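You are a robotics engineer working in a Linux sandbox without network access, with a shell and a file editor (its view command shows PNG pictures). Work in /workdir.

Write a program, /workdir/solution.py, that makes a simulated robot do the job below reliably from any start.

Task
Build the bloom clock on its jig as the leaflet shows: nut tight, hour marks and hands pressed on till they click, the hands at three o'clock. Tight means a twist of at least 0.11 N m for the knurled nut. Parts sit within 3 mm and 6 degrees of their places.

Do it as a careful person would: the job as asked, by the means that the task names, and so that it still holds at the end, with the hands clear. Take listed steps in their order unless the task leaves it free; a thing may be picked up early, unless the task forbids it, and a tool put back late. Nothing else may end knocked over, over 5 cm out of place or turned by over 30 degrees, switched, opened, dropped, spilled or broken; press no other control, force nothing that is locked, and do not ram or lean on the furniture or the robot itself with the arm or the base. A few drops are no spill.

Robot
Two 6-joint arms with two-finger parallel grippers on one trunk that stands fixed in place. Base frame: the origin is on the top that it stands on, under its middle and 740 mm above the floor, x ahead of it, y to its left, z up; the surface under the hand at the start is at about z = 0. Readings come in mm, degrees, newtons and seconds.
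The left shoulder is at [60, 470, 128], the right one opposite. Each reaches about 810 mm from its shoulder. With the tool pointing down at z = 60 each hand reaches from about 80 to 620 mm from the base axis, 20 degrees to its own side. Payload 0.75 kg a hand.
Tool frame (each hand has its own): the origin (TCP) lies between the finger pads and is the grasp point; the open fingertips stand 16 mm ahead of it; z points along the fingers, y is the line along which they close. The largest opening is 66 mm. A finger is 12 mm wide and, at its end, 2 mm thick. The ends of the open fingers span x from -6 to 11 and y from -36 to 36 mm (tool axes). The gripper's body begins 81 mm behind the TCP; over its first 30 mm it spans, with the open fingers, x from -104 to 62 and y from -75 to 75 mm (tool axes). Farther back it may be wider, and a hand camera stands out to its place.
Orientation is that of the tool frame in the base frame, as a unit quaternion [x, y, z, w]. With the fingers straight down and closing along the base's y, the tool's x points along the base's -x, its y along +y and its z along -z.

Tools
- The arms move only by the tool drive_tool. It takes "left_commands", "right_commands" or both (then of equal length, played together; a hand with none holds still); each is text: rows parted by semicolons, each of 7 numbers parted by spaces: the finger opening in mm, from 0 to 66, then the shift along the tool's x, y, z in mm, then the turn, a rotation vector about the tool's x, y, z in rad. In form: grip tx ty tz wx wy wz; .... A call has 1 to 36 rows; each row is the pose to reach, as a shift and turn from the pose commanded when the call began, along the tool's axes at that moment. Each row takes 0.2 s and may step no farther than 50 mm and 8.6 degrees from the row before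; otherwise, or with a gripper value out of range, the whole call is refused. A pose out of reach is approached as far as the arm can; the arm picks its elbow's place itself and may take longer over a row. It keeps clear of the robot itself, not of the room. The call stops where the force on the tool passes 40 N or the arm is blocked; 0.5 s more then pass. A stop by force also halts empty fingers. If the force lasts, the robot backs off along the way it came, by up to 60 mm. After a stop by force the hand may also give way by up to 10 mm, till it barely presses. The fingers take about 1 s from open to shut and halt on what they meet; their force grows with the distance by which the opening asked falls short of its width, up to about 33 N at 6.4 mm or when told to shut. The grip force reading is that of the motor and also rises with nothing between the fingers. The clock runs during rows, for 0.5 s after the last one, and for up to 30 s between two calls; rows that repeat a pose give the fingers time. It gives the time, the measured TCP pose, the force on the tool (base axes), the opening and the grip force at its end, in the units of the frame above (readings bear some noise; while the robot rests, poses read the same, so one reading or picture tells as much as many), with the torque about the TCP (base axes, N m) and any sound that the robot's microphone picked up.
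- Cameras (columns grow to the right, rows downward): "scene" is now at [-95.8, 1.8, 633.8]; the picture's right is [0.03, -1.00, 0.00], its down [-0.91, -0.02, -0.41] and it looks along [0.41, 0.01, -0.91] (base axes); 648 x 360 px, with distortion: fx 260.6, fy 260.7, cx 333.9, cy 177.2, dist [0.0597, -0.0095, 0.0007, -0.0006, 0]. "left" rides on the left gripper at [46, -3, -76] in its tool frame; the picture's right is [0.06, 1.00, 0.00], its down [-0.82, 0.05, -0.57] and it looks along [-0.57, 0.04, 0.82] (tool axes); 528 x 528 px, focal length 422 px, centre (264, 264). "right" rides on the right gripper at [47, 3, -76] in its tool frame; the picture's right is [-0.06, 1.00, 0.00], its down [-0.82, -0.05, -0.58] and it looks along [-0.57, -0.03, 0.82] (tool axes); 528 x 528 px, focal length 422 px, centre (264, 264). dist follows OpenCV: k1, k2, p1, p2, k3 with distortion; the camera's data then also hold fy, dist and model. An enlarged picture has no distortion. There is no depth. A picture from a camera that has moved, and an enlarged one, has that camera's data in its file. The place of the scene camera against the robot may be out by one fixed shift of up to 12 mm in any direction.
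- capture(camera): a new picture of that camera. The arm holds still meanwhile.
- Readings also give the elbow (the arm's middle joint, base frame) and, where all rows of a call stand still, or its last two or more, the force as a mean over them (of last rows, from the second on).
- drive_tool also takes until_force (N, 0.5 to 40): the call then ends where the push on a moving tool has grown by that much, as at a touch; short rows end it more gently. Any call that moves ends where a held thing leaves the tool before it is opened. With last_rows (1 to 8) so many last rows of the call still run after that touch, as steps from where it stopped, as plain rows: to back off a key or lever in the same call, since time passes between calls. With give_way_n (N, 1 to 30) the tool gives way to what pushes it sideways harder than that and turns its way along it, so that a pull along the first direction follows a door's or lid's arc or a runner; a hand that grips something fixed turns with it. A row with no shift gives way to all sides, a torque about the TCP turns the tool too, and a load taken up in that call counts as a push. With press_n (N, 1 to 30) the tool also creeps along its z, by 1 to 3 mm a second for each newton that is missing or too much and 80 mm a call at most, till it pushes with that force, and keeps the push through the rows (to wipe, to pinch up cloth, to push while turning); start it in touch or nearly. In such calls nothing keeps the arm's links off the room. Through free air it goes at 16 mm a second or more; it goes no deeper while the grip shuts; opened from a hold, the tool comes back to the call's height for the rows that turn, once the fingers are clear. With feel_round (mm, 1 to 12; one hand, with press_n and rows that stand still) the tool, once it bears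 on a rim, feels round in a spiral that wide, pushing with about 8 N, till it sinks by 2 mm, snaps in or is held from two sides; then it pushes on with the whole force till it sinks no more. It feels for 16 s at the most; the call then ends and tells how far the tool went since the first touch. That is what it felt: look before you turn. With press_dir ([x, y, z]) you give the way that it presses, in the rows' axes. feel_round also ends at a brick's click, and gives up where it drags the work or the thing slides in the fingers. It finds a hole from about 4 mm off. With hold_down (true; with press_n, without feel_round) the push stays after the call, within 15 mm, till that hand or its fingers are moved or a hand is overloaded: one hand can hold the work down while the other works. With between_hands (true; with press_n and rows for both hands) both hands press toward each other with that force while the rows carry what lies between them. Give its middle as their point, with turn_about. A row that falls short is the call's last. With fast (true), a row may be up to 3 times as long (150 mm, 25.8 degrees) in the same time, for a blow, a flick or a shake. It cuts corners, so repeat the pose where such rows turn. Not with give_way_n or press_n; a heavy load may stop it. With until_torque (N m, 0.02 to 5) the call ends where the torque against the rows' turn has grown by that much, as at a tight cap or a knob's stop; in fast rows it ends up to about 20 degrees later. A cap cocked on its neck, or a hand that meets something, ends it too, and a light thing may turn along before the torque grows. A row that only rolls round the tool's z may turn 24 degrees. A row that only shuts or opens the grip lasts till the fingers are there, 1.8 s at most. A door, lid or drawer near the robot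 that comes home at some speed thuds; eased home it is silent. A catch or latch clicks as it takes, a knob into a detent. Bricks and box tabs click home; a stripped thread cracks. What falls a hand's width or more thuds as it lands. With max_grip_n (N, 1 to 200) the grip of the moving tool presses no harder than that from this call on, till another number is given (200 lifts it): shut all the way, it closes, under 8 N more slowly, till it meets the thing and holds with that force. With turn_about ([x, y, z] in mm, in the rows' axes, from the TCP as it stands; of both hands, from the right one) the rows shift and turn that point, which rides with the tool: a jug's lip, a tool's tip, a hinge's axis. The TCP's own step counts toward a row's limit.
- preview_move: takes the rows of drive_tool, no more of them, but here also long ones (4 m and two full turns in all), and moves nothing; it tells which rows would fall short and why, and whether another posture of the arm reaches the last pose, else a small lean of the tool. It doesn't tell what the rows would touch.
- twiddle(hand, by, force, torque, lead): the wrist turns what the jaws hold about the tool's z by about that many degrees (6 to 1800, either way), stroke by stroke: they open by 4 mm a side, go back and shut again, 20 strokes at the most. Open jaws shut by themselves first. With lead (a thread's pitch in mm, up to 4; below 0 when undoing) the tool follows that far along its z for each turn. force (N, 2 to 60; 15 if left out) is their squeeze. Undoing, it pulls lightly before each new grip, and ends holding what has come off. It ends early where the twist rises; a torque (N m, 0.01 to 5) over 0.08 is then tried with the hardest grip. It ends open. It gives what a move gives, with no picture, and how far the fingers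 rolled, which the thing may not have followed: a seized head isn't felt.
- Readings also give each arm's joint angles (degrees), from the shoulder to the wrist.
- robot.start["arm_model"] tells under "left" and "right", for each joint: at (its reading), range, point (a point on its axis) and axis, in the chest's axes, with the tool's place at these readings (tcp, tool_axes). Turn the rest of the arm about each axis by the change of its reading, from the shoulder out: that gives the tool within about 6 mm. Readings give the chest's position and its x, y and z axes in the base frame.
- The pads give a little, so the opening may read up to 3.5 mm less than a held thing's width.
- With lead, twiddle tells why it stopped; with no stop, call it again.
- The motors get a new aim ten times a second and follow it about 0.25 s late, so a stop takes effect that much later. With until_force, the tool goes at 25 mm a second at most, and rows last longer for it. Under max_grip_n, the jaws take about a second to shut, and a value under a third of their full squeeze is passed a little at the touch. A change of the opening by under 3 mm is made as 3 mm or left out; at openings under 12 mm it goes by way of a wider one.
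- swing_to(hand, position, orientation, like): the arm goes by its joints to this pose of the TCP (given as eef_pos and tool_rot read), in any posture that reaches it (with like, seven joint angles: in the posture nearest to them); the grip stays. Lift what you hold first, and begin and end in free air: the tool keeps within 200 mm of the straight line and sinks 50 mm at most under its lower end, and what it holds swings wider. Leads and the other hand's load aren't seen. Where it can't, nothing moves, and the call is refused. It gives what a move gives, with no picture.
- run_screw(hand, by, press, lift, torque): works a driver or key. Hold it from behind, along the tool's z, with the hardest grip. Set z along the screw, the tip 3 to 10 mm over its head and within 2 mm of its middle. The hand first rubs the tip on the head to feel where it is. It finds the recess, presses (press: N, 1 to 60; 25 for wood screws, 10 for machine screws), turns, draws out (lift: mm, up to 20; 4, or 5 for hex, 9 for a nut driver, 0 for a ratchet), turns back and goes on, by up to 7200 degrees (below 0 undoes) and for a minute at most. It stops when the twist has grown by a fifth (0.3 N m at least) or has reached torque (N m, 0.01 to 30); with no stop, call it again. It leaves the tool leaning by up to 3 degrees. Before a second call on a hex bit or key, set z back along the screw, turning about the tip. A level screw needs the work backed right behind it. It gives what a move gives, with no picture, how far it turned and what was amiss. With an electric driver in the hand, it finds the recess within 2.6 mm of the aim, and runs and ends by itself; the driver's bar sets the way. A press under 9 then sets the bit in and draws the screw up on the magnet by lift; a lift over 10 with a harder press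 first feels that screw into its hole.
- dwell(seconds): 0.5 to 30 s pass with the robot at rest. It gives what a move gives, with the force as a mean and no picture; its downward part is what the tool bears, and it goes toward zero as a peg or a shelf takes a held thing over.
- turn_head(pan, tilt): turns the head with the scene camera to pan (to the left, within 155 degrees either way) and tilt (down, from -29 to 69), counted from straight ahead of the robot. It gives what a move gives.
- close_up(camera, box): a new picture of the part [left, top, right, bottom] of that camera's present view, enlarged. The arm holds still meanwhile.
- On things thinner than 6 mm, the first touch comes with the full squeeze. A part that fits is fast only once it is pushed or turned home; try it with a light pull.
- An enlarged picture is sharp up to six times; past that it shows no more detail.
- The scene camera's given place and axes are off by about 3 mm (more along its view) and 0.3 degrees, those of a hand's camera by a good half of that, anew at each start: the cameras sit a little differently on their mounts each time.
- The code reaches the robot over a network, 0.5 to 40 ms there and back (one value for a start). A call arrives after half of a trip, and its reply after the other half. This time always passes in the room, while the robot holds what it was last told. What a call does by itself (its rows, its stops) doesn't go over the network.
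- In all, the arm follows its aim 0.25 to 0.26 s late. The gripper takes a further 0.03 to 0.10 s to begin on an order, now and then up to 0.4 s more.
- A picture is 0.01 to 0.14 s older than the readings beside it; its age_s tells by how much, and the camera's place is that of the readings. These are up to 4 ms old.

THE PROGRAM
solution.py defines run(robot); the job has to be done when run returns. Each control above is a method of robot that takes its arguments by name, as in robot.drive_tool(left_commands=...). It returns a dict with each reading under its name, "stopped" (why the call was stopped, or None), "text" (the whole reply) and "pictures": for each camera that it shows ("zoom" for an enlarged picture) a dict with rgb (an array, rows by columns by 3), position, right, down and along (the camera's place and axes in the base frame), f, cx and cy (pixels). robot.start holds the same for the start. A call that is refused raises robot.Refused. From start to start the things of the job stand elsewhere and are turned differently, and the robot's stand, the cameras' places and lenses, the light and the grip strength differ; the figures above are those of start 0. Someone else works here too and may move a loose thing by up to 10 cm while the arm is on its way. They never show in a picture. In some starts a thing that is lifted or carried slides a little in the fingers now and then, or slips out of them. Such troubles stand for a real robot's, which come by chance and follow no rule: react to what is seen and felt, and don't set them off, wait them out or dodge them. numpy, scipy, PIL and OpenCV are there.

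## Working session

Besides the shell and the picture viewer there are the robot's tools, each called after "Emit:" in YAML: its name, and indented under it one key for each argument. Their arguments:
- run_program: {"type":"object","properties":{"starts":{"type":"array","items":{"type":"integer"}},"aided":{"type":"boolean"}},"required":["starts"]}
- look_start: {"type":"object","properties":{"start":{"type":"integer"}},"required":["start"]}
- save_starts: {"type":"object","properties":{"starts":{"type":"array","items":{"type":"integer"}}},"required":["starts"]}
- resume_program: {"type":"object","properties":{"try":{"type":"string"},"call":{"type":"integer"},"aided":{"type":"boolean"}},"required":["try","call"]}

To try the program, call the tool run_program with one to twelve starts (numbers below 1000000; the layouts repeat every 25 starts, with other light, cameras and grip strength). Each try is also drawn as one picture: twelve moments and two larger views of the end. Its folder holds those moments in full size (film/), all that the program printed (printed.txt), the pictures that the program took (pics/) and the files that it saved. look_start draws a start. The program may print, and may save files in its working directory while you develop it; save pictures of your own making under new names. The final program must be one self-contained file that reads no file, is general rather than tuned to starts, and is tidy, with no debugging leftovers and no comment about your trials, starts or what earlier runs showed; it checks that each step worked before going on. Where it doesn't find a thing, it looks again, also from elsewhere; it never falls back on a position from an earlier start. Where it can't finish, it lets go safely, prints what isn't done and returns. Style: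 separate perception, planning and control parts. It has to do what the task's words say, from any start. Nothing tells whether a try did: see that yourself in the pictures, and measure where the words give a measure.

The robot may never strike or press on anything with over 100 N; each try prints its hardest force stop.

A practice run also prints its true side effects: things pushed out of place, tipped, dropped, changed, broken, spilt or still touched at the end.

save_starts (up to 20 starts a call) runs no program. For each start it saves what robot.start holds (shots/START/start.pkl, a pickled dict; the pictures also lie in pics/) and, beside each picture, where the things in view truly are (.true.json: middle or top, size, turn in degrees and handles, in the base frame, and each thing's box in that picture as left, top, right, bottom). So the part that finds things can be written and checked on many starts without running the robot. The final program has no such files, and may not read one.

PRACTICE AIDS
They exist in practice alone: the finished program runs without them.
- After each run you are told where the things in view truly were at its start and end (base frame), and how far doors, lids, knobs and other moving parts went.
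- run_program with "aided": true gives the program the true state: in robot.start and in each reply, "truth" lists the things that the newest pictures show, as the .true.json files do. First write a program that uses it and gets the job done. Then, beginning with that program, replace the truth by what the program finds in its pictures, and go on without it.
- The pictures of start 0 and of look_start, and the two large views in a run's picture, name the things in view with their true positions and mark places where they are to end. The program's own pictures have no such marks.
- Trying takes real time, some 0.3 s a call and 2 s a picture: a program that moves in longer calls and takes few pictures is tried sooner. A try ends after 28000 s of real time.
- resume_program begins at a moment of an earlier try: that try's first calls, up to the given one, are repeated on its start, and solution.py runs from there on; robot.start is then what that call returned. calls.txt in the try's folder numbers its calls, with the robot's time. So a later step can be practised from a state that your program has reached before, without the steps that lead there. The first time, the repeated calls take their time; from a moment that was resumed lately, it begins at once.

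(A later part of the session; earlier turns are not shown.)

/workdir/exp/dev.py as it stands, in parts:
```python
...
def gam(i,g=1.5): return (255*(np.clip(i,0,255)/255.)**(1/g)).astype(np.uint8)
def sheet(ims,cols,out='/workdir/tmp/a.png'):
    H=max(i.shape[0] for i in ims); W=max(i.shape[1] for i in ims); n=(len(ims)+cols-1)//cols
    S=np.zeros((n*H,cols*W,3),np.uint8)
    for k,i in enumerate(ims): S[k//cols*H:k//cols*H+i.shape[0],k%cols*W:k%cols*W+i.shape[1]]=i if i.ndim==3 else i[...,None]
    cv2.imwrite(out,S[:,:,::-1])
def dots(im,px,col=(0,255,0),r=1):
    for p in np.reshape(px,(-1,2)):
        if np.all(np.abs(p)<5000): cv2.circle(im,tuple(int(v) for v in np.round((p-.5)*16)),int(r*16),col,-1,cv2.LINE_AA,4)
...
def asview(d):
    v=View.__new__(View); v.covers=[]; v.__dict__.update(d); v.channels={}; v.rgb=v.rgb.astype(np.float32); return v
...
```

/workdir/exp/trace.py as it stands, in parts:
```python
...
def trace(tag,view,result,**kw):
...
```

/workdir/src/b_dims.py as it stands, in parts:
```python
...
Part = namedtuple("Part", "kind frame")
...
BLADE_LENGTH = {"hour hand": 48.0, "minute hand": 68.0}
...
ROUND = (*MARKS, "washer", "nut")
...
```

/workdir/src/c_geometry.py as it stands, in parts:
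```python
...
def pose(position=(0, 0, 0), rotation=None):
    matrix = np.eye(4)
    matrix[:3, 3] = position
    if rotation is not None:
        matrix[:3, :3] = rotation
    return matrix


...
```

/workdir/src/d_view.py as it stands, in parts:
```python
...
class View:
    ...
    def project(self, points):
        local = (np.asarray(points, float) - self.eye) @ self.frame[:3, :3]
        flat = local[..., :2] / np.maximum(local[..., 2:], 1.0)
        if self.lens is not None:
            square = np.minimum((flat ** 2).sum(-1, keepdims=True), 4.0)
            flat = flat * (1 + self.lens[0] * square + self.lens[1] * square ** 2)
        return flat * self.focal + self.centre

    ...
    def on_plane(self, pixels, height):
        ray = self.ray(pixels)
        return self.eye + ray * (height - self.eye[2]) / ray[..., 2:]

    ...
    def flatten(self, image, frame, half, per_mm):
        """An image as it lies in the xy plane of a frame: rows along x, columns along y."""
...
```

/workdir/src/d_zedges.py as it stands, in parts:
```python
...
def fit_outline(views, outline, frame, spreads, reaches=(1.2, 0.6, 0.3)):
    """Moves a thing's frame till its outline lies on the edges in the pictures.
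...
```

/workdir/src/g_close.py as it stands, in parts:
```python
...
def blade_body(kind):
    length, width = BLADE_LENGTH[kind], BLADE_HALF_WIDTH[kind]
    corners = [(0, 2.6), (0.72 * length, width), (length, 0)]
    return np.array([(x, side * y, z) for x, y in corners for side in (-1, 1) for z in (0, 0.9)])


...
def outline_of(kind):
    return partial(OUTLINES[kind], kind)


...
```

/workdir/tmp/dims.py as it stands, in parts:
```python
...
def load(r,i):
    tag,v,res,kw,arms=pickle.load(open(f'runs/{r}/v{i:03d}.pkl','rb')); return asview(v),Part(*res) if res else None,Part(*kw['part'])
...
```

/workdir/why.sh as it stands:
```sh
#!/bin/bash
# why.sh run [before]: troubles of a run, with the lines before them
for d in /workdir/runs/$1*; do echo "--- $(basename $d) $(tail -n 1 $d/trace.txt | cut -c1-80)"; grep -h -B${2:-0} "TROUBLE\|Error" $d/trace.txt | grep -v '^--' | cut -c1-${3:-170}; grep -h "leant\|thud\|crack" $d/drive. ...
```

```bash
cd /workdir; ./why.sh 036 0 150 | awk '!s[substr($0,10)]++' | head -50
```

```text
--- 036_start0 291 t=1352 TROUBLE why=the small mark is no longer where it was
228 t=1049 TROUBLE why=the small mark is no longer where it was
244 t=1121 TROUBLE why=the small mark is no longer where it was
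261 t=1196 TROUBLE why=the small mark is no longer where it was
275 t=1262 TROUBLE why=no small mark can be taken
291 t=1352 TROUBLE why=the small mark is no longer where it was
--- 036_start2  37 t=192 TROUBLE why=there is no room for both hands at the face's rim
 25 t=192 TROUBLE why=there is no room for both hands at the face's rim
--- 036_start4 == checkpoint minute hand call 991 t=1128.5
 40 t=282 TROUBLE why=the nut is no longer where it was
198 t=932 TROUBLE why=there is no free way
224 t=1016 TROUBLE why=there is no free way
--- 036_start7 342 t=1548 TROUBLE why=no minute hand can be taken
142 t=735 TROUBLE why=the small mark does not click
212 t=1001 TROUBLE why=the small mark does not go into its place
271 t=1186 TROUBLE why=the hour hand has turned in the fingers
286 t=1239 TROUBLE why=the minute hand is no longer where it was
303 t=1326 TROUBLE why=no minute hand can be taken
318 t=1410 TROUBLE why=no minute hand can be taken
342 t=1548 TROUBLE why=no minute hand can be taken
```

```bash
cd /workdir; sed -n '/^12[6-9] /,/^16[0-2] /p' runs/036_start7/trace.txt | head -42 | cut -c1-210; echo ...; sed -n '/^20[0-9] /,/^22[4-9] /p' runs/036_start7/trace.txt | head -28| cut -c1-210; echo ...;  sed -n '/^25[8-9] /,/^28[3] /p' runs/036_start7/trace.txt | cut -c1-210
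```

```text
126 t=677 pushed off=[-0.01 -0.3   0.06]
== checkpoint large mark 4 call 524 t=682.0
127 t=686 survey n=[8. 0. 0. 0. 1. 1. 1.] board=[ 402.44 -334.03   -0.27]
128 t=690 examine small mark [ 334.72 -213.88    0.  ] tilt 0.0 [(0.94, 'sm', 0), (0.65, 'sm', 81), (0.61, 'sm', 31), (0.56, 'sm', 99)] d=[-1.08 -0.11  0.  ] [0. 0. 0.]
129 t=699 hover small mark [ 334.75 -213.97    0.  ] tilt 0.0 [(0.93, 'sm', 0)] d=[ 0.02 -0.1   0.  ] [0. 0. 0.] lean=10.1 pitch=10.0
130 t=705 settle ok=1.0 secs=4.5 miss=[-0.37  0.09 -0.24]
131 t=707 gripped opening=11.5 off=[ 0.04  0.29 -0.34]
132 t=709 held small mark [ 332.97 -215.81   25.38] tilt 0.6 [(0.98, 'sm', 1)] d=[ 0.39  0.07 -0.19] [-0.32  0.23 -0.  ]
133 t=716 held small mark [ 409.29 -160.92   76.62] tilt 8.0 [(0.98, 'sm', 8)] d=[ 1.92  1.75 -2.3 ] [-0.21 -8.07  0.  ]
134 t=716 hole hour=2.0 d=[-0.78 -0.78 -0.02] pitch=18.19
135 t=721 settle ok=1.0 secs=3.3 miss=[-0.3  -0.29 -4.26]
136 t=723 sunk off=[-0.31 -0.36  1.88]
137 t=726 push force=10.0 F=[-10.4 -10.6   1.4] p=[ 393.3  -175.21   61.83]
138 t=728 push force=15.0 F=[-1.5 -1.1  6.3] p=[ 393.39 -175.21   61.63]
139 t=730 push force=20.0 F=[-9.9 -8.9  3.3] p=[ 393.39 -175.21   61.53]
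140 t=732 push force=25.0 F=[10.8  8.7 10.1] p=[ 394.16 -174.53   59.79]
141 t=735 push force=29.0 F=[-5.7 -5.3  0.5] p=[ 394.63 -174.29   56.31]
142 t=735 TROUBLE why=the small mark does not click
143 t=737 held small mark [ 390.68 -177.54  107.7 ] tilt 29.8 [0.43, 0.97] d=[-3.32 -3.02  7.74] [ 0.84 29.48  0.04]
144 t=742 held small mark [303.97 -58.66  81.41] tilt 0.4 [0.88, 0.88] d=[-0.29 -0.37  0.79] [ 0.16 -0.3  -0.  ]
145 t=742 hole hour=7.0 d=[0.08 0.76 0.07] pitch=11.01
146 t=749 settle ok=1.0 secs=5.7 miss=[-0.11 -0.37 -2.07]
147 t=751 sunk off=[-0.33 -0.05  2.49]
148 t=753 push force=10.0 F=[-4.7 -8.3  2.1] p=[293.69 -71.71  62.47]
149 t=756 push force=15.0 F=[-3.  -4.9  6.5] p=[293.72 -71.74  62.48]
150 t=758 push force=20.0 F=[-4.7 -7.6  3. ] p=[293.72 -71.64  62.38]
151 t=760 push force=25.0 F=[-1.7 -5.9  5.9] p=[293.65 -71.77  62.49]
152 t=763 push force=29.0 F=[-4.6 -7.8  6.1] p=[293.58 -71.8   62.3 ]
153 t=763 TROUBLE why=the small mark does not click
154 t=765 held small mark [293.1  -72.49 103.44] tilt 1.1 [(0.95, 'sm', 1)] d=[ 0.04  0.04 -0.1 ] [-0.11  0.07 -0.  ]
155 t=770 held small mark [ 167.23 -146.03   21.09] tilt 0.2 [(0.95, 'sm', 0)] d=[-0.08 -0.03  0.1 ] [-0.02 -0.06 -0.  ]
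156 t=780 survey n=[8. 0. 0. 0. 1. 1. 1.] board=[ 402.45 -334.01   -0.16]
157 t=785 examine small mark [ 149.03 -152.11   -0.  ] tilt 0.0 [(0.97, 'sm', 0), (0.64, 'sm', 85), (0.58, 'sm', 103), (0.61, 'sm', 54)] d=[-0.71 -0.13 -0.  ] [0. 0. 0.]
158 t=788 hover small mark [ 149.26 -151.78   -0.  ] tilt 0.0 [(0.95, 'sm', 0)] d=[0.23 0.33 0.  ] [0. 0. 0.] lean=0.1 pitch=0.0
159 t=794 settle ok=1.0 secs=4.5 miss=[ 0.26 -0.31  0.13]
160 t=796 gripped opening=11.2 off=[-0.26  0.24  0.13]
...
200 t=957 pushed off=[-0.24 -0.8  -0.16]
== checkpoint small mark 4 call 779 t=962.5
201 t=966 survey n=[4. 0. 0. 0. 1. 1. 1.] board=[ 400.49 -335.42   -0.05]
202 t=970 hover small mark [ 198.27 -427.33    0.  ] tilt 0.0 [(0.99, 'sm', 0)] d=[0.15 0.04 0.  ] [0. 0. 0.] lean=9.83 pitch=10.0
203 t=982 settle ok=1.0 secs=10.1 miss=[ 0.03 -0.01 -0.57]
204 t=983 gripped opening=11.5 off=[ 0.31 -0.1  -0.62]
205 t=985 held small mark [ 196.78 -427.66   27.22] tilt 0.5 [(0.98, 'sm', 1)] d=[-0.17  0.09 -0.21] [0.19 0.34 0.  ]
206 t=990 held small mark [ 304.25 -132.65   79.45] tilt 0.1 [(0.93, 'sm', 0)] d=[-0.02  0.01 -0.02] [ 0.09 -0.01  0.  ]
207 t=990 hole hour=5.0 d=[-1.06  0.11 -0.01] pitch=10.24
208 t=997 settle ok=1.0 secs=4.5 miss=[ 0.24 -0.14 -0.39]
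209 t=998 sunk off=[-0.5  -0.55  3.72]
210 t=1000 sunk off=[-0.51 -0.61  3.65]
211 t=1001 sunk off=[-0.26 -0.43  2.56]
212 t=1001 TROUBLE why=the small mark does not go into its place
213 t=1004 held small mark [ 292.09 -147.59  105.89] tilt 1.1 [(0.93, 'sm', 1)] d=[ 0.03 -0.02  0.06] [-0.2  -0.05 -0.  ]
214 t=1005 held small mark [ 301.68 -132.     80.24] tilt 0.3 [(1.0, 'sm', 0)] d=[ 0.   -0.   -0.01] [-0.02  0.01 -0.  ]
215 t=1005 hole hour=5.0 d=[-1.06 -0.53 -0.02] pitch=10.25
216 t=1007 settle ok=1.0 secs=0.0 miss=[ 0.26 -0.01 -0.46]
217 t=1009 sunk off=[-0.12 -0.48  3.59]
218 t=1010 sunk off=[-0.19 -0.93  1.36]
219 t=1012 push force=10.0 F=[-5.6 -7.7 -1.9] p=[ 292.52 -147.81   59.67]
220 t=1012 pushed off=[ 0.04 -0.86 -0.33]
== checkpoint small mark 5 call 833 t=1017.9
221 t=1021 survey n=[3. 0. 0. 0. 1. 1. 1.] board=[ 400.51 -335.43   -0.06]
222 t=1025 hover small mark [ 249.7  -284.03    0.  ] tilt 0.0 [(0.95, 'sm', 0)] d=[0.13 0.28 0.  ] [0. 0. 0.] lean=0.18 pitch=0.0
223 t=1029 settle ok=1.0 secs=1.1 miss=[ 0.05 -0.17 -0.01]
224 t=1030 gripped opening=11.5 off=[-0.16  0.09 -0.01]
...
258 t=1146 examine hour hand [  86.26 -347.93    0.  ] tilt 0.0 [(0.82, 'ho', 0), (0.81, 'ho', 0), (0.82, 'ho', 0), (0.81, 'ho', 0)] d=[ 0.43 -0.91  0.  ] [ 0.    0.   -0.41]
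259 t=1150 hover hour hand [  86.32 -348.15    0.  ] tilt 0.0 [(0.9, 'ho', 0)] d=[ 0.05 -0.22  0.  ] [0.   0.   0.25] lean=25.1 pitch=25.0
260 t=1153 settle ok=1.0 secs=1.1 miss=[-0.13  0.24  0.56]
261 t=1154 gripped opening=12.8 off=[ 0.03 -0.25  0.6 ]
262 t=1156 held hour hand [  86.07 -350.62   26.78] tilt 1.0 [0.79, 0.81] d=[ 0.21 -0.04 -0.17] [0.24 0.5  0.35]
263 t=1166 held hour hand [ 342.41 -118.76  104.99] tilt 4.0 [0.85, 0.87] d=[0.42 0.31 0.43] [ 3.12  2.71 -2.69]
264 t=1166 shaft movement [ 356.56 -111.54   40.  ] tilt 0.0 [0.85, 0.87] d=[-1.27 -1.76  0.  ] [0. 0. 0.] share=0.94
265 t=1172 settle ok=1.0 secs=3.4 miss=[ 0.14 -0.71 -4.  ]
266 t=1181 settle ok=1.0 secs=7.8 miss=[ 0.07 -0.24 -3.84]
267 t=1183 sunk off=[ 0.27 -0.1   3.35]
268 t=1185 sunk off=[ 0.26 -0.1   3.05]
269 t=1186 sunk off=[ 0.2  -0.16  2.01]
270 t=1186 held hour hand [ 356.66 -111.61   77.22] tilt 1.0 [(0.9, 'ho', 1)] d=[-0.1   0.09  0.21] [-0.35  0.99  2.  ]
271 t=1186 TROUBLE why=the hour hand has turned in the fingers
272 t=1189 held hour hand [ 355.88 -112.3   121.38] tilt 1.0 [(0.91, 'ho', 1)] d=[-0.02  0.02  0.04] [ 0.09 -0.3   0.49]
273 t=1190 held hour hand [ 342.78 -122.37  102.08] tilt 1.2 [0.77, 0.78] d=[ 0.08 -0.12 -0.37] [ 0.59 -0.84 -3.95]
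274 t=1190 shaft movement [ 356.65 -111.87   40.  ] tilt 0.0 [0.77, 0.78] d=[ 0.09 -0.34  0.  ] [0. 0. 0.] share=0.94
275 t=1196 settle ok=1.0 secs=2.3 miss=[-0.44  0.24 -3.33]
276 t=1207 settle ok=1.0 secs=10.1 miss=[-0.23 -0.44 -5.09]
277 t=1210 sunk off=[0.15 0.15 6.54]
278 t=1211 sunk off=[0.08 0.02 2.21]
279 t=1211 held hour hand [ 356.68 -111.82   77.26] tilt 0.8 [(0.9, 'ho', 1)] d=[-0.06  0.03  0.05] [-0.21  0.58  0.3 ]
280 t=1214 push force=10.0 F=[-2.7 -3.4  0.8] p=[ 356.3  -111.77   74.62]
281 t=1214 pushed off=[-0.35  0.1  -0.38]
282 t=1218 left hour hand [ 356.8  -111.38   74.82] tilt 3.7 [0.87, 0.87] d=[ 0.14  0.5  -0.18] [2.54 2.69 3.04]
== checkpoint hour hand call 1020 t=1220.4
283 t=1228 survey n=[0. 0. 0. 0. 0. 1. 1.] board=[ 401.08 -335.46   -0.03]
```

```bash
cd /workdir; python3 - <<'EOF'
import json,glob
d=json.load(open('shots/0/pics/000_scene.true.json')); d=d if isinstance(d,list) else d.get('things',d)
print(d[0]); print(d[5])
for s in range(20):
    T={}
    for f in glob.glob(f'shots/{s}/pics/*.true.json'):
        d=json.load(open(f)); d=d if isinstance(d,list) else d.get('things',d)
        for t in d: T[(t['name'],tuple(t['centre']))]=t
    from collections import Counter
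    print(s,len(T),dict(Counter(n for n,_ in T)) if s<2 else '')
EOF
ls -la tmp/mos*.pkl | head -3; cat tmp/sv.py
```

```text
{'name': 'clock movement', 'centre': [197.0, -165.0, 25.0], 'size': [56.0, 56.0, 50.0], 'yaw': 7.0, 'tilt': 0, 'foot_top_z': [0.0, 50.0], 'box': [388, 160, 415, 184]}
{'name': 'small hour mark', 'centre': [233.0, -239.0, 7.0], 'size': [13.0, 13.0, 14.0], 'yaw': -153.0, 'tilt': 0, 'foot_top_z': [0.0, 14.0], 'box': [424, 157, 431, 163]}
0 16 {'clock movement': 1, 'rubber washer': 1, 'painted clock face': 1, 'knurled nut': 1, 'large hour mark': 4, 'small hour mark': 7, 'hour hand': 1}
1 16 {'clock movement': 1, 'rubber washer': 1, 'painted clock face': 1, 'knurled nut': 1, 'large hour mark': 4, 'small hour mark': 8}
2 16 
3 16 
4 16 
5 16 
6 16 
7 16 
8 16 
9 16 
10 16 
11 16 
12 16 
13 16 
14 16 
15 16 
16 16 
17 16 
18 16 
19 16 
-rw-r--r-- 1 agent agent  4378814 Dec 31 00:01 tmp/mos0.pkl
-rw-r--r-- 1 agent agent  4378814 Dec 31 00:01 tmp/mos1.pkl
-rw-r--r-- 1 agent agent 17512962 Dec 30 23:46 tmp/mos10.pkl
exec(open('/workdir/exp/dev.py').read())
ims=[]
for s in sys.argv[1:]:
    o=asview(pickle.load(open(f'tmp/mos{s}.pkl','rb'))); o.rgb*=100/table_colour(o.rgb)
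    _bm=best_match; sc=[]
    def best_match(*a):
        r=_bm(*a); sc.append(round(r[1],2)); return r
    lf=find_leaflet(o); jig=find_jig(o); bd=find_board(o,jig); B=Bench(); B.leaflet,B.jig,B.board=lf,jig,bd; B.face=pose(spot_face(o,[280,100,51],200)); P=find_parts(o,B); best_match=_bm
    f=lambda F:(*F[:2,3].round().astype(int).tolist(),round(float(heading(F[:3,0])),1)) if F is not None else None
    print(s,f(lf),f(jig),f(bd),sc[:5],[sum(p.kind==k for p in P) for k in PIECES],[apply(inverse(bd),p.frame[:3,3]) for p in P if p.kind=='washer' and bd is not None])
    im=gam(o.rgb*1.3,1.2).copy()
    if lf is not None: dots(im,o.project(apply(lf,[[0,y,0] for y in np.linspace(-215,215,30)])),r=3)
    dots(im,o.project(apply(jig,circle(97,12))),r=3)
    if bd is not None: dots(im,o.project(apply(bd,[[a*57,b*92.5,12] for a in(-1,1) for b in(-1,1)])),r=4)
    for p in P:
        px=o.project(apply(p.frame,[0,0,9])); cv2.putText(im,p.kind[:2],tuple(int(v) for v in px+[12,0]),0,1,(255,255,0),2); dots(im,px,(0,0,255),3)
    ims.append(cv2.resize(im,None,fx=.45,fy=.45,interpolation=cv2.INTER_AREA))
sheet(ims,3)
```

```bash
cd /workdir; grep -h "movement" runs/036_start*/trace.txt | grep -v checkpoint | head -12 | cut -c1-60; cat > tmp/t.py <<'EOF'
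exec(open('/workdir/exp/dev.py').read())
ims=[]
for s in (0,2,4,7):
    for f in sorted(glob.glob(f'runs/036_start{s}/v0[01]*.pkl')):
        tag,v,res,kw,arms=pickle.load(open(f,'rb'))
        if isinstance(res,tuple) and res[0]=='movement' and tag in('examine','left'):
            ims.append(cv2.resize(gam(v['rgb']*1.6,1.8),(450,450),interpolation=cv2.INTER_AREA))
sheet(ims,4)
EOF
python3 tmp/t.py
```

```text
  2 t=123 examine movement [ 199.85 -164.11    0.  ] tilt 0.
  3 t=127 hover movement [ 199.62 -164.1     0.  ] tilt 0.0 
  6 t=138 held movement [ 199.4  -164.76   27.37] tilt 0.2 [
  7 t=142 held movement [318.23 -42.42  63.21] tilt 0.2 [0.8
 10 t=152 left movement [309.19 -58.17  40.  ] tilt 0.0 [(0.
 18 t=178 shaft movement [309.24 -57.86  40.  ] tilt 0.0 [(1
 25 t=199 shaft movement [308.85 -57.19  40.  ] tilt 0.0 [(0
 43 t=275 shaft movement [309.34 -57.57  40.  ] tilt 0.0 [(0
  2 t=114 examine movement [418.49  33.32   0.  ] tilt 0.0 [
  3 t=119 hover movement [418.41  33.98   0.  ] tilt 0.0 [(0
  6 t=129 held movement [417.21  32.8   24.02] tilt 0.6 [0.7
  7 t=136 held movement [329.35 -53.77  63.75] tilt 0.1 [0.6
```

View /workdir/tmp/a.png

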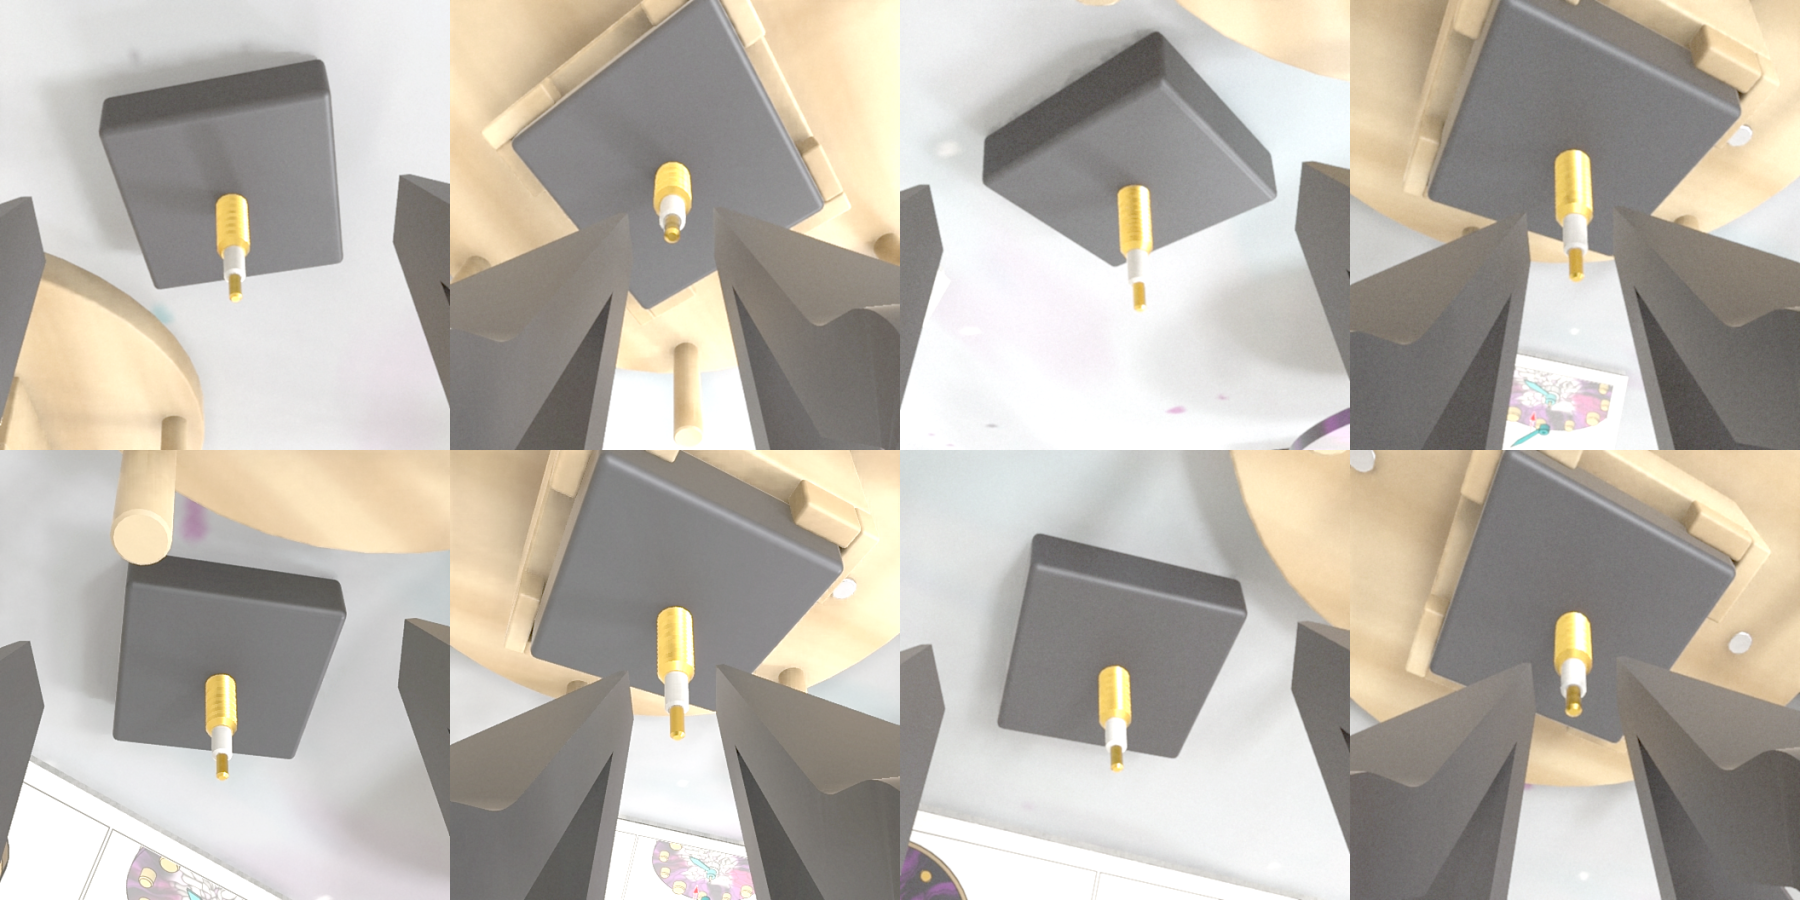

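View /workdir/tmp/leaf.png

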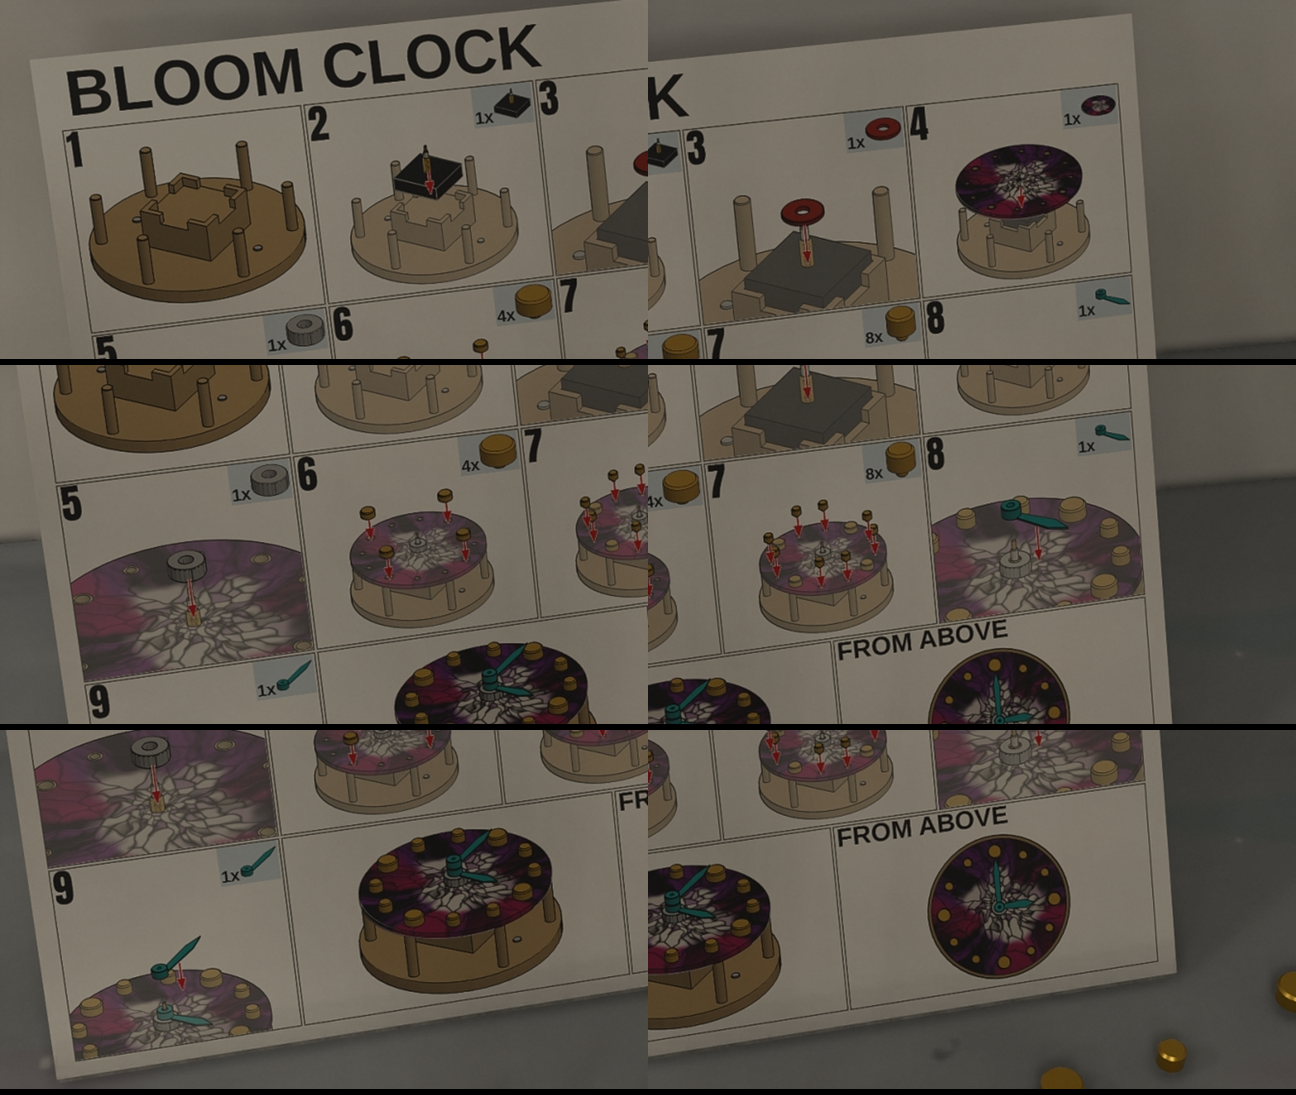

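```bash
cd /workdir; python3 - <<'EOF'
import glob,re,collections
D=collections.defaultdict(list)
for f in glob.glob('runs/036*/trace.txt'):
    for l in open(f):
        m=re.match(r'\s*\d+ t=\d+ (examine|hover|held|left|nut) (NONE )?([a-z ]+) \[.*?\](?: tilt ([\d.]+))? \[\(?([\d.]+)',l)
        if m: D[(m[1],m[3],bool(m[2]), m[4] is not None and float(m[4])>20)].append(float(m[5]))
for k in sorted(D): print(k,sorted(D[k])[:9],len(D[k]))
EOF
grep -h "examine small mark.*0\.6[0-9], 'sm', 0\|hover NONE" runs/036_start0/trace.txt | cut -c1-200 | head
```

```text
('examine', 'hour hand', False, False) [0.82, 0.83] 2
('examine', 'hour hand', True, False) [0.18, 0.22, 0.22, 0.23, 0.23, 0.24, 0.25, 0.26, 0.31] 10
('examine', 'large mark', False, False) [0.94, 0.94, 0.94, 0.94, 0.97, 0.97, 0.97, 0.98, 0.98] 11
('examine', 'large mark', False, True) [0.37, 0.87] 2
('examine', 'minute hand', False, False) [0.77, 0.84, 0.98] 3
('examine', 'movement', False, False) [0.88, 0.91, 0.94, 0.95] 4
('examine', 'nut', False, False) [0.92, 0.97, 0.98, 0.98] 4
('examine', 'small mark', False, False) [0.56, 0.61, 0.65, 0.66, 0.94, 0.94, 0.96, 0.96, 0.96] 24
('examine', 'small mark', False, True) [0.55, 0.57, 0.57, 0.94, 1.0] 5
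('examine', 'small mark', True, False) [0.44, 0.44, 0.46, 0.47, 0.47, 0.49, 0.5, 0.51, 0.53] 10
('examine', 'washer', False, False) [1.0, 1.0, 1.0, 1.0] 4
('held', 'hour hand', False, False) [0.77, 0.79, 0.85, 0.86, 0.88, 0.9, 0.9, 0.91, 0.93] 9
('held', 'large mark', False, False) [0.69, 0.73, 0.75, 0.9, 0.93, 0.93, 0.95, 0.97, 0.97] 23
('held', 'large mark', False, True) [1.0] 1
('held', 'minute hand', False, False) [0.83, 0.95, 0.96] 3
('held', 'movement', False, False) [0.62, 0.75, 0.8, 0.81, 0.83, 0.85, 0.86, 0.93] 8
('held', 'nut', False, False) [0.96, 0.98, 0.98, 0.98, 1.0, 1.0] 6
('held', 'small mark', False, False) [0.85, 0.88, 0.88, 0.9, 0.9, 0.9, 0.92, 0.93, 0.93] 53
('held', 'small mark', False, True) [0.43, 0.98, 1.0] 3
('held', 'washer', False, False) [1.0, 1.0, 1.0, 1.0, 1.0, 1.0, 1.0, 1.0] 8
('hover', 'hour hand', False, False) [0.9, 0.91] 2
('hover', 'large mark', False, False) [0.92, 0.93, 0.96, 0.96, 0.97, 0.97, 0.97, 0.98, 0.98] 11
('hover', 'large mark', False, True) [0.97] 1
('hover', 'minute hand', False, False) [0.95] 1
('hover', 'minute hand', True, False) [0.0] 1
('hover', 'movement', False, False) [0.82, 0.95, 0.96, 0.96] 4
('hover', 'nut', False, False) [0.91, 0.97, 0.98] 3
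('hover', 'nut', True, False) [0.0] 1
('hover', 'small mark', False, False) [0.93, 0.94, 0.95, 0.95, 0.95, 0.96, 0.96, 0.96, 0.96] 23
('hover', 'small mark', False, True) [0.99] 1
('hover', 'small mark', True, False) [0.42, 0.47, 0.49, 0.51] 4
('hover', 'washer', False, False) [1.0, 1.0, 1.0, 1.0] 4
('left', 'hour hand', False, False) [0.87, 0.88] 2
('left', 'minute hand', False, False) [0.89] 1
('left', 'movement', False, False) [0.85, 0.86, 0.87, 0.89] 4
('left', 'nut', False, False) [0.88, 0.89, 0.92] 3
('left', 'washer', False, False) [0.96, 0.96, 0.96, 0.97] 4
('nut', 'nut', False, False) [0.86, 0.88, 0.89, 0.89, 0.91, 0.91, 0.91, 0.91, 0.91] 24
227 t=1049 hover NONE small mark [275.26  11.44  71.52] [(0.47, 'sm', 92)] lean=35.8 pitch=55.0
243 t=1121 hover NONE small mark [275.63  11.21  71.52] [(0.42, 'sm', 91)] lean=35.34 pitch=55.0
259 t=1193 examine small mark [269.73   1.46  65.02] tilt 0.0 [(0.61, 'sm', 0), (0.39, 'la', 83), (0.49, 'la', 94), (0.39, 'la', 90)] d=[ 2.34 12.12  0.  ] [0. 0. 0.]
260 t=1196 hover NONE small mark [269.73   1.46  65.02] [(0.51, 'sm', 0)] lean=17.88 pitch=18.0
290 t=1352 hover NONE small mark [275.09  10.82  71.52] [(0.49, 'sm', 87)] lean=33.76 pitch=55.0
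```

```bash
cd /workdir; cat > tmp/t.py <<'EOF'
exec(open('/workdir/exp/dev.py').read())
import collections
D=collections.defaultdict(list)
for f in sorted(glob.glob('runs/036_start*/v*.pkl')):
    tag,v,res,kw,arms=pickle.load(open(f,'rb'))
    if tag in('examine','hover','left') and isinstance(res,tuple):
        v=asview(v); p=Part(*res)
        if p.frame[2,3]>60 and tag!='left': continue
        out=[]
        for dz in (-5,5):
            g=pose(v.on_plane(v.project(p.frame[:3,3]),p.frame[2,3]+dz),p.frame[:3,:3])
            fit=fit_outline([v],outline_of(p.kind),g,(8,8,8,0,0,0 if p.kind in ROUND else 3))
            out.append(fit.frame[2,3]-p.frame[2,3])
        D[tag,p.kind].append(out)
for k in sorted(D): a=np.array(D[k]); print(k,len(a),a.mean(0),a.std(0),np.abs(a).max())
EOF
python3 tmp/t.py
```

```text
('examine', 'hour hand') 2 [-2.   -1.97] [0.64 0.7 ] 2.670921563465381
('examine', 'large mark') 12 [-0.37 -0.36] [0.21 0.21] 0.8515699572768414
('examine', 'minute hand') 3 [-3.4  -3.28] [1.96 1.89] 5.9300968302119825
('examine', 'movement') 4 [-0.32 -0.32] [0.24 0.24] 0.7001285173460614
('examine', 'nut') 4 [0.41 0.44] [0.16 0.17] 0.717141207353519
('examine', 'small mark') 25 [-0.29 -0.26] [0.23 0.23] 0.634311066513404
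('examine', 'washer') 4 [-0.43 -0.43] [0.29 0.29] 0.9264563025898731
('hover', 'hour hand') 2 [-0.16 -0.17] [0.38 0.36] 0.5400889273014764
('hover', 'large mark') 12 [-0.19 -0.18] [0.18 0.18] 0.41960573419750524
('hover', 'minute hand') 1 [-0.61 -0.6 ] [0. 0.] 0.6115924120661829
('hover', 'movement') 4 [-1.2 -0.1] [1.54 0.22] 3.8714953960585126
('hover', 'nut') 3 [0.43 0.44] [0.18 0.18] 0.6822140362057159
('hover', 'small mark') 24 [-0.14 -0.13] [0.18 0.18] 0.3633928261414212
('hover', 'washer') 4 [-0.16 -0.16] [0.16 0.16] 0.43576553141775065
('left', 'hour hand') 2 [-0.02 -0.  ] [0.01 0.02] 0.031686546291211926
('left', 'minute hand') 1 [-0.05 -0.04] [0. 0.] 0.0496682562897206
('left', 'movement') 4 [-1.21  0.31] [1.14 0.67] 3.1296114379304
('left', 'nut') 3 [0.17 0.2 ] [0.03 0.06] 0.29109158076201425
('left', 'washer') 4 [0.27 0.28] [0.11 0.11] 0.394183084295868
```

```bash
cd /workdir; grep "examine .* hand" runs/036_start[47]/trace.txt | grep -v NONE | cut -c1-80; cat > tmp/t.py <<'EOF'
exec(open('/workdir/exp/dev.py').read())
ims=[]
for f in sorted(glob.glob('runs/036_start[47]/v*.pkl')):
    tag,v,res,kw,arms=pickle.load(open(f,'rb'))
    if tag in('examine',) and isinstance(res,tuple) and 'hand' in res[0]:
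        v=asview(v); p=Part(*res); L=BLADE_LENGTH[p.kind]
        im=v.flatten(v.rgb,p.frame@pose([30,0,0.9]),42,18)[:,756-180:756+180].transpose(1,0,2); im=gam(im*1.2,1.3).copy()
        for b in blade_body(p.kind): dots(im,[(b[0]+12)*18+.5,b[1]*18+180.5],(255,0,0),3)
        ims.append(im)
sheet(ims,1)
EOF
python3 tmp/t.py
```

```text
runs/036_start4/trace.txt:233 t=1052 examine hour hand [ 138.27 -360.88    0.  ]
runs/036_start4/trace.txt:248 t=1099 examine minute hand [ 283.6  -408.91    0. 
runs/036_start7/trace.txt:258 t=1146 examine hour hand [  86.26 -347.93    0.  ]
runs/036_start7/trace.txt:284 t=1232 examine minute hand [ 203.8  -477.43    0. 
runs/036_start7/trace.txt:288 t=1251 examine minute hand [ 172.39 -538.14    0. 
```

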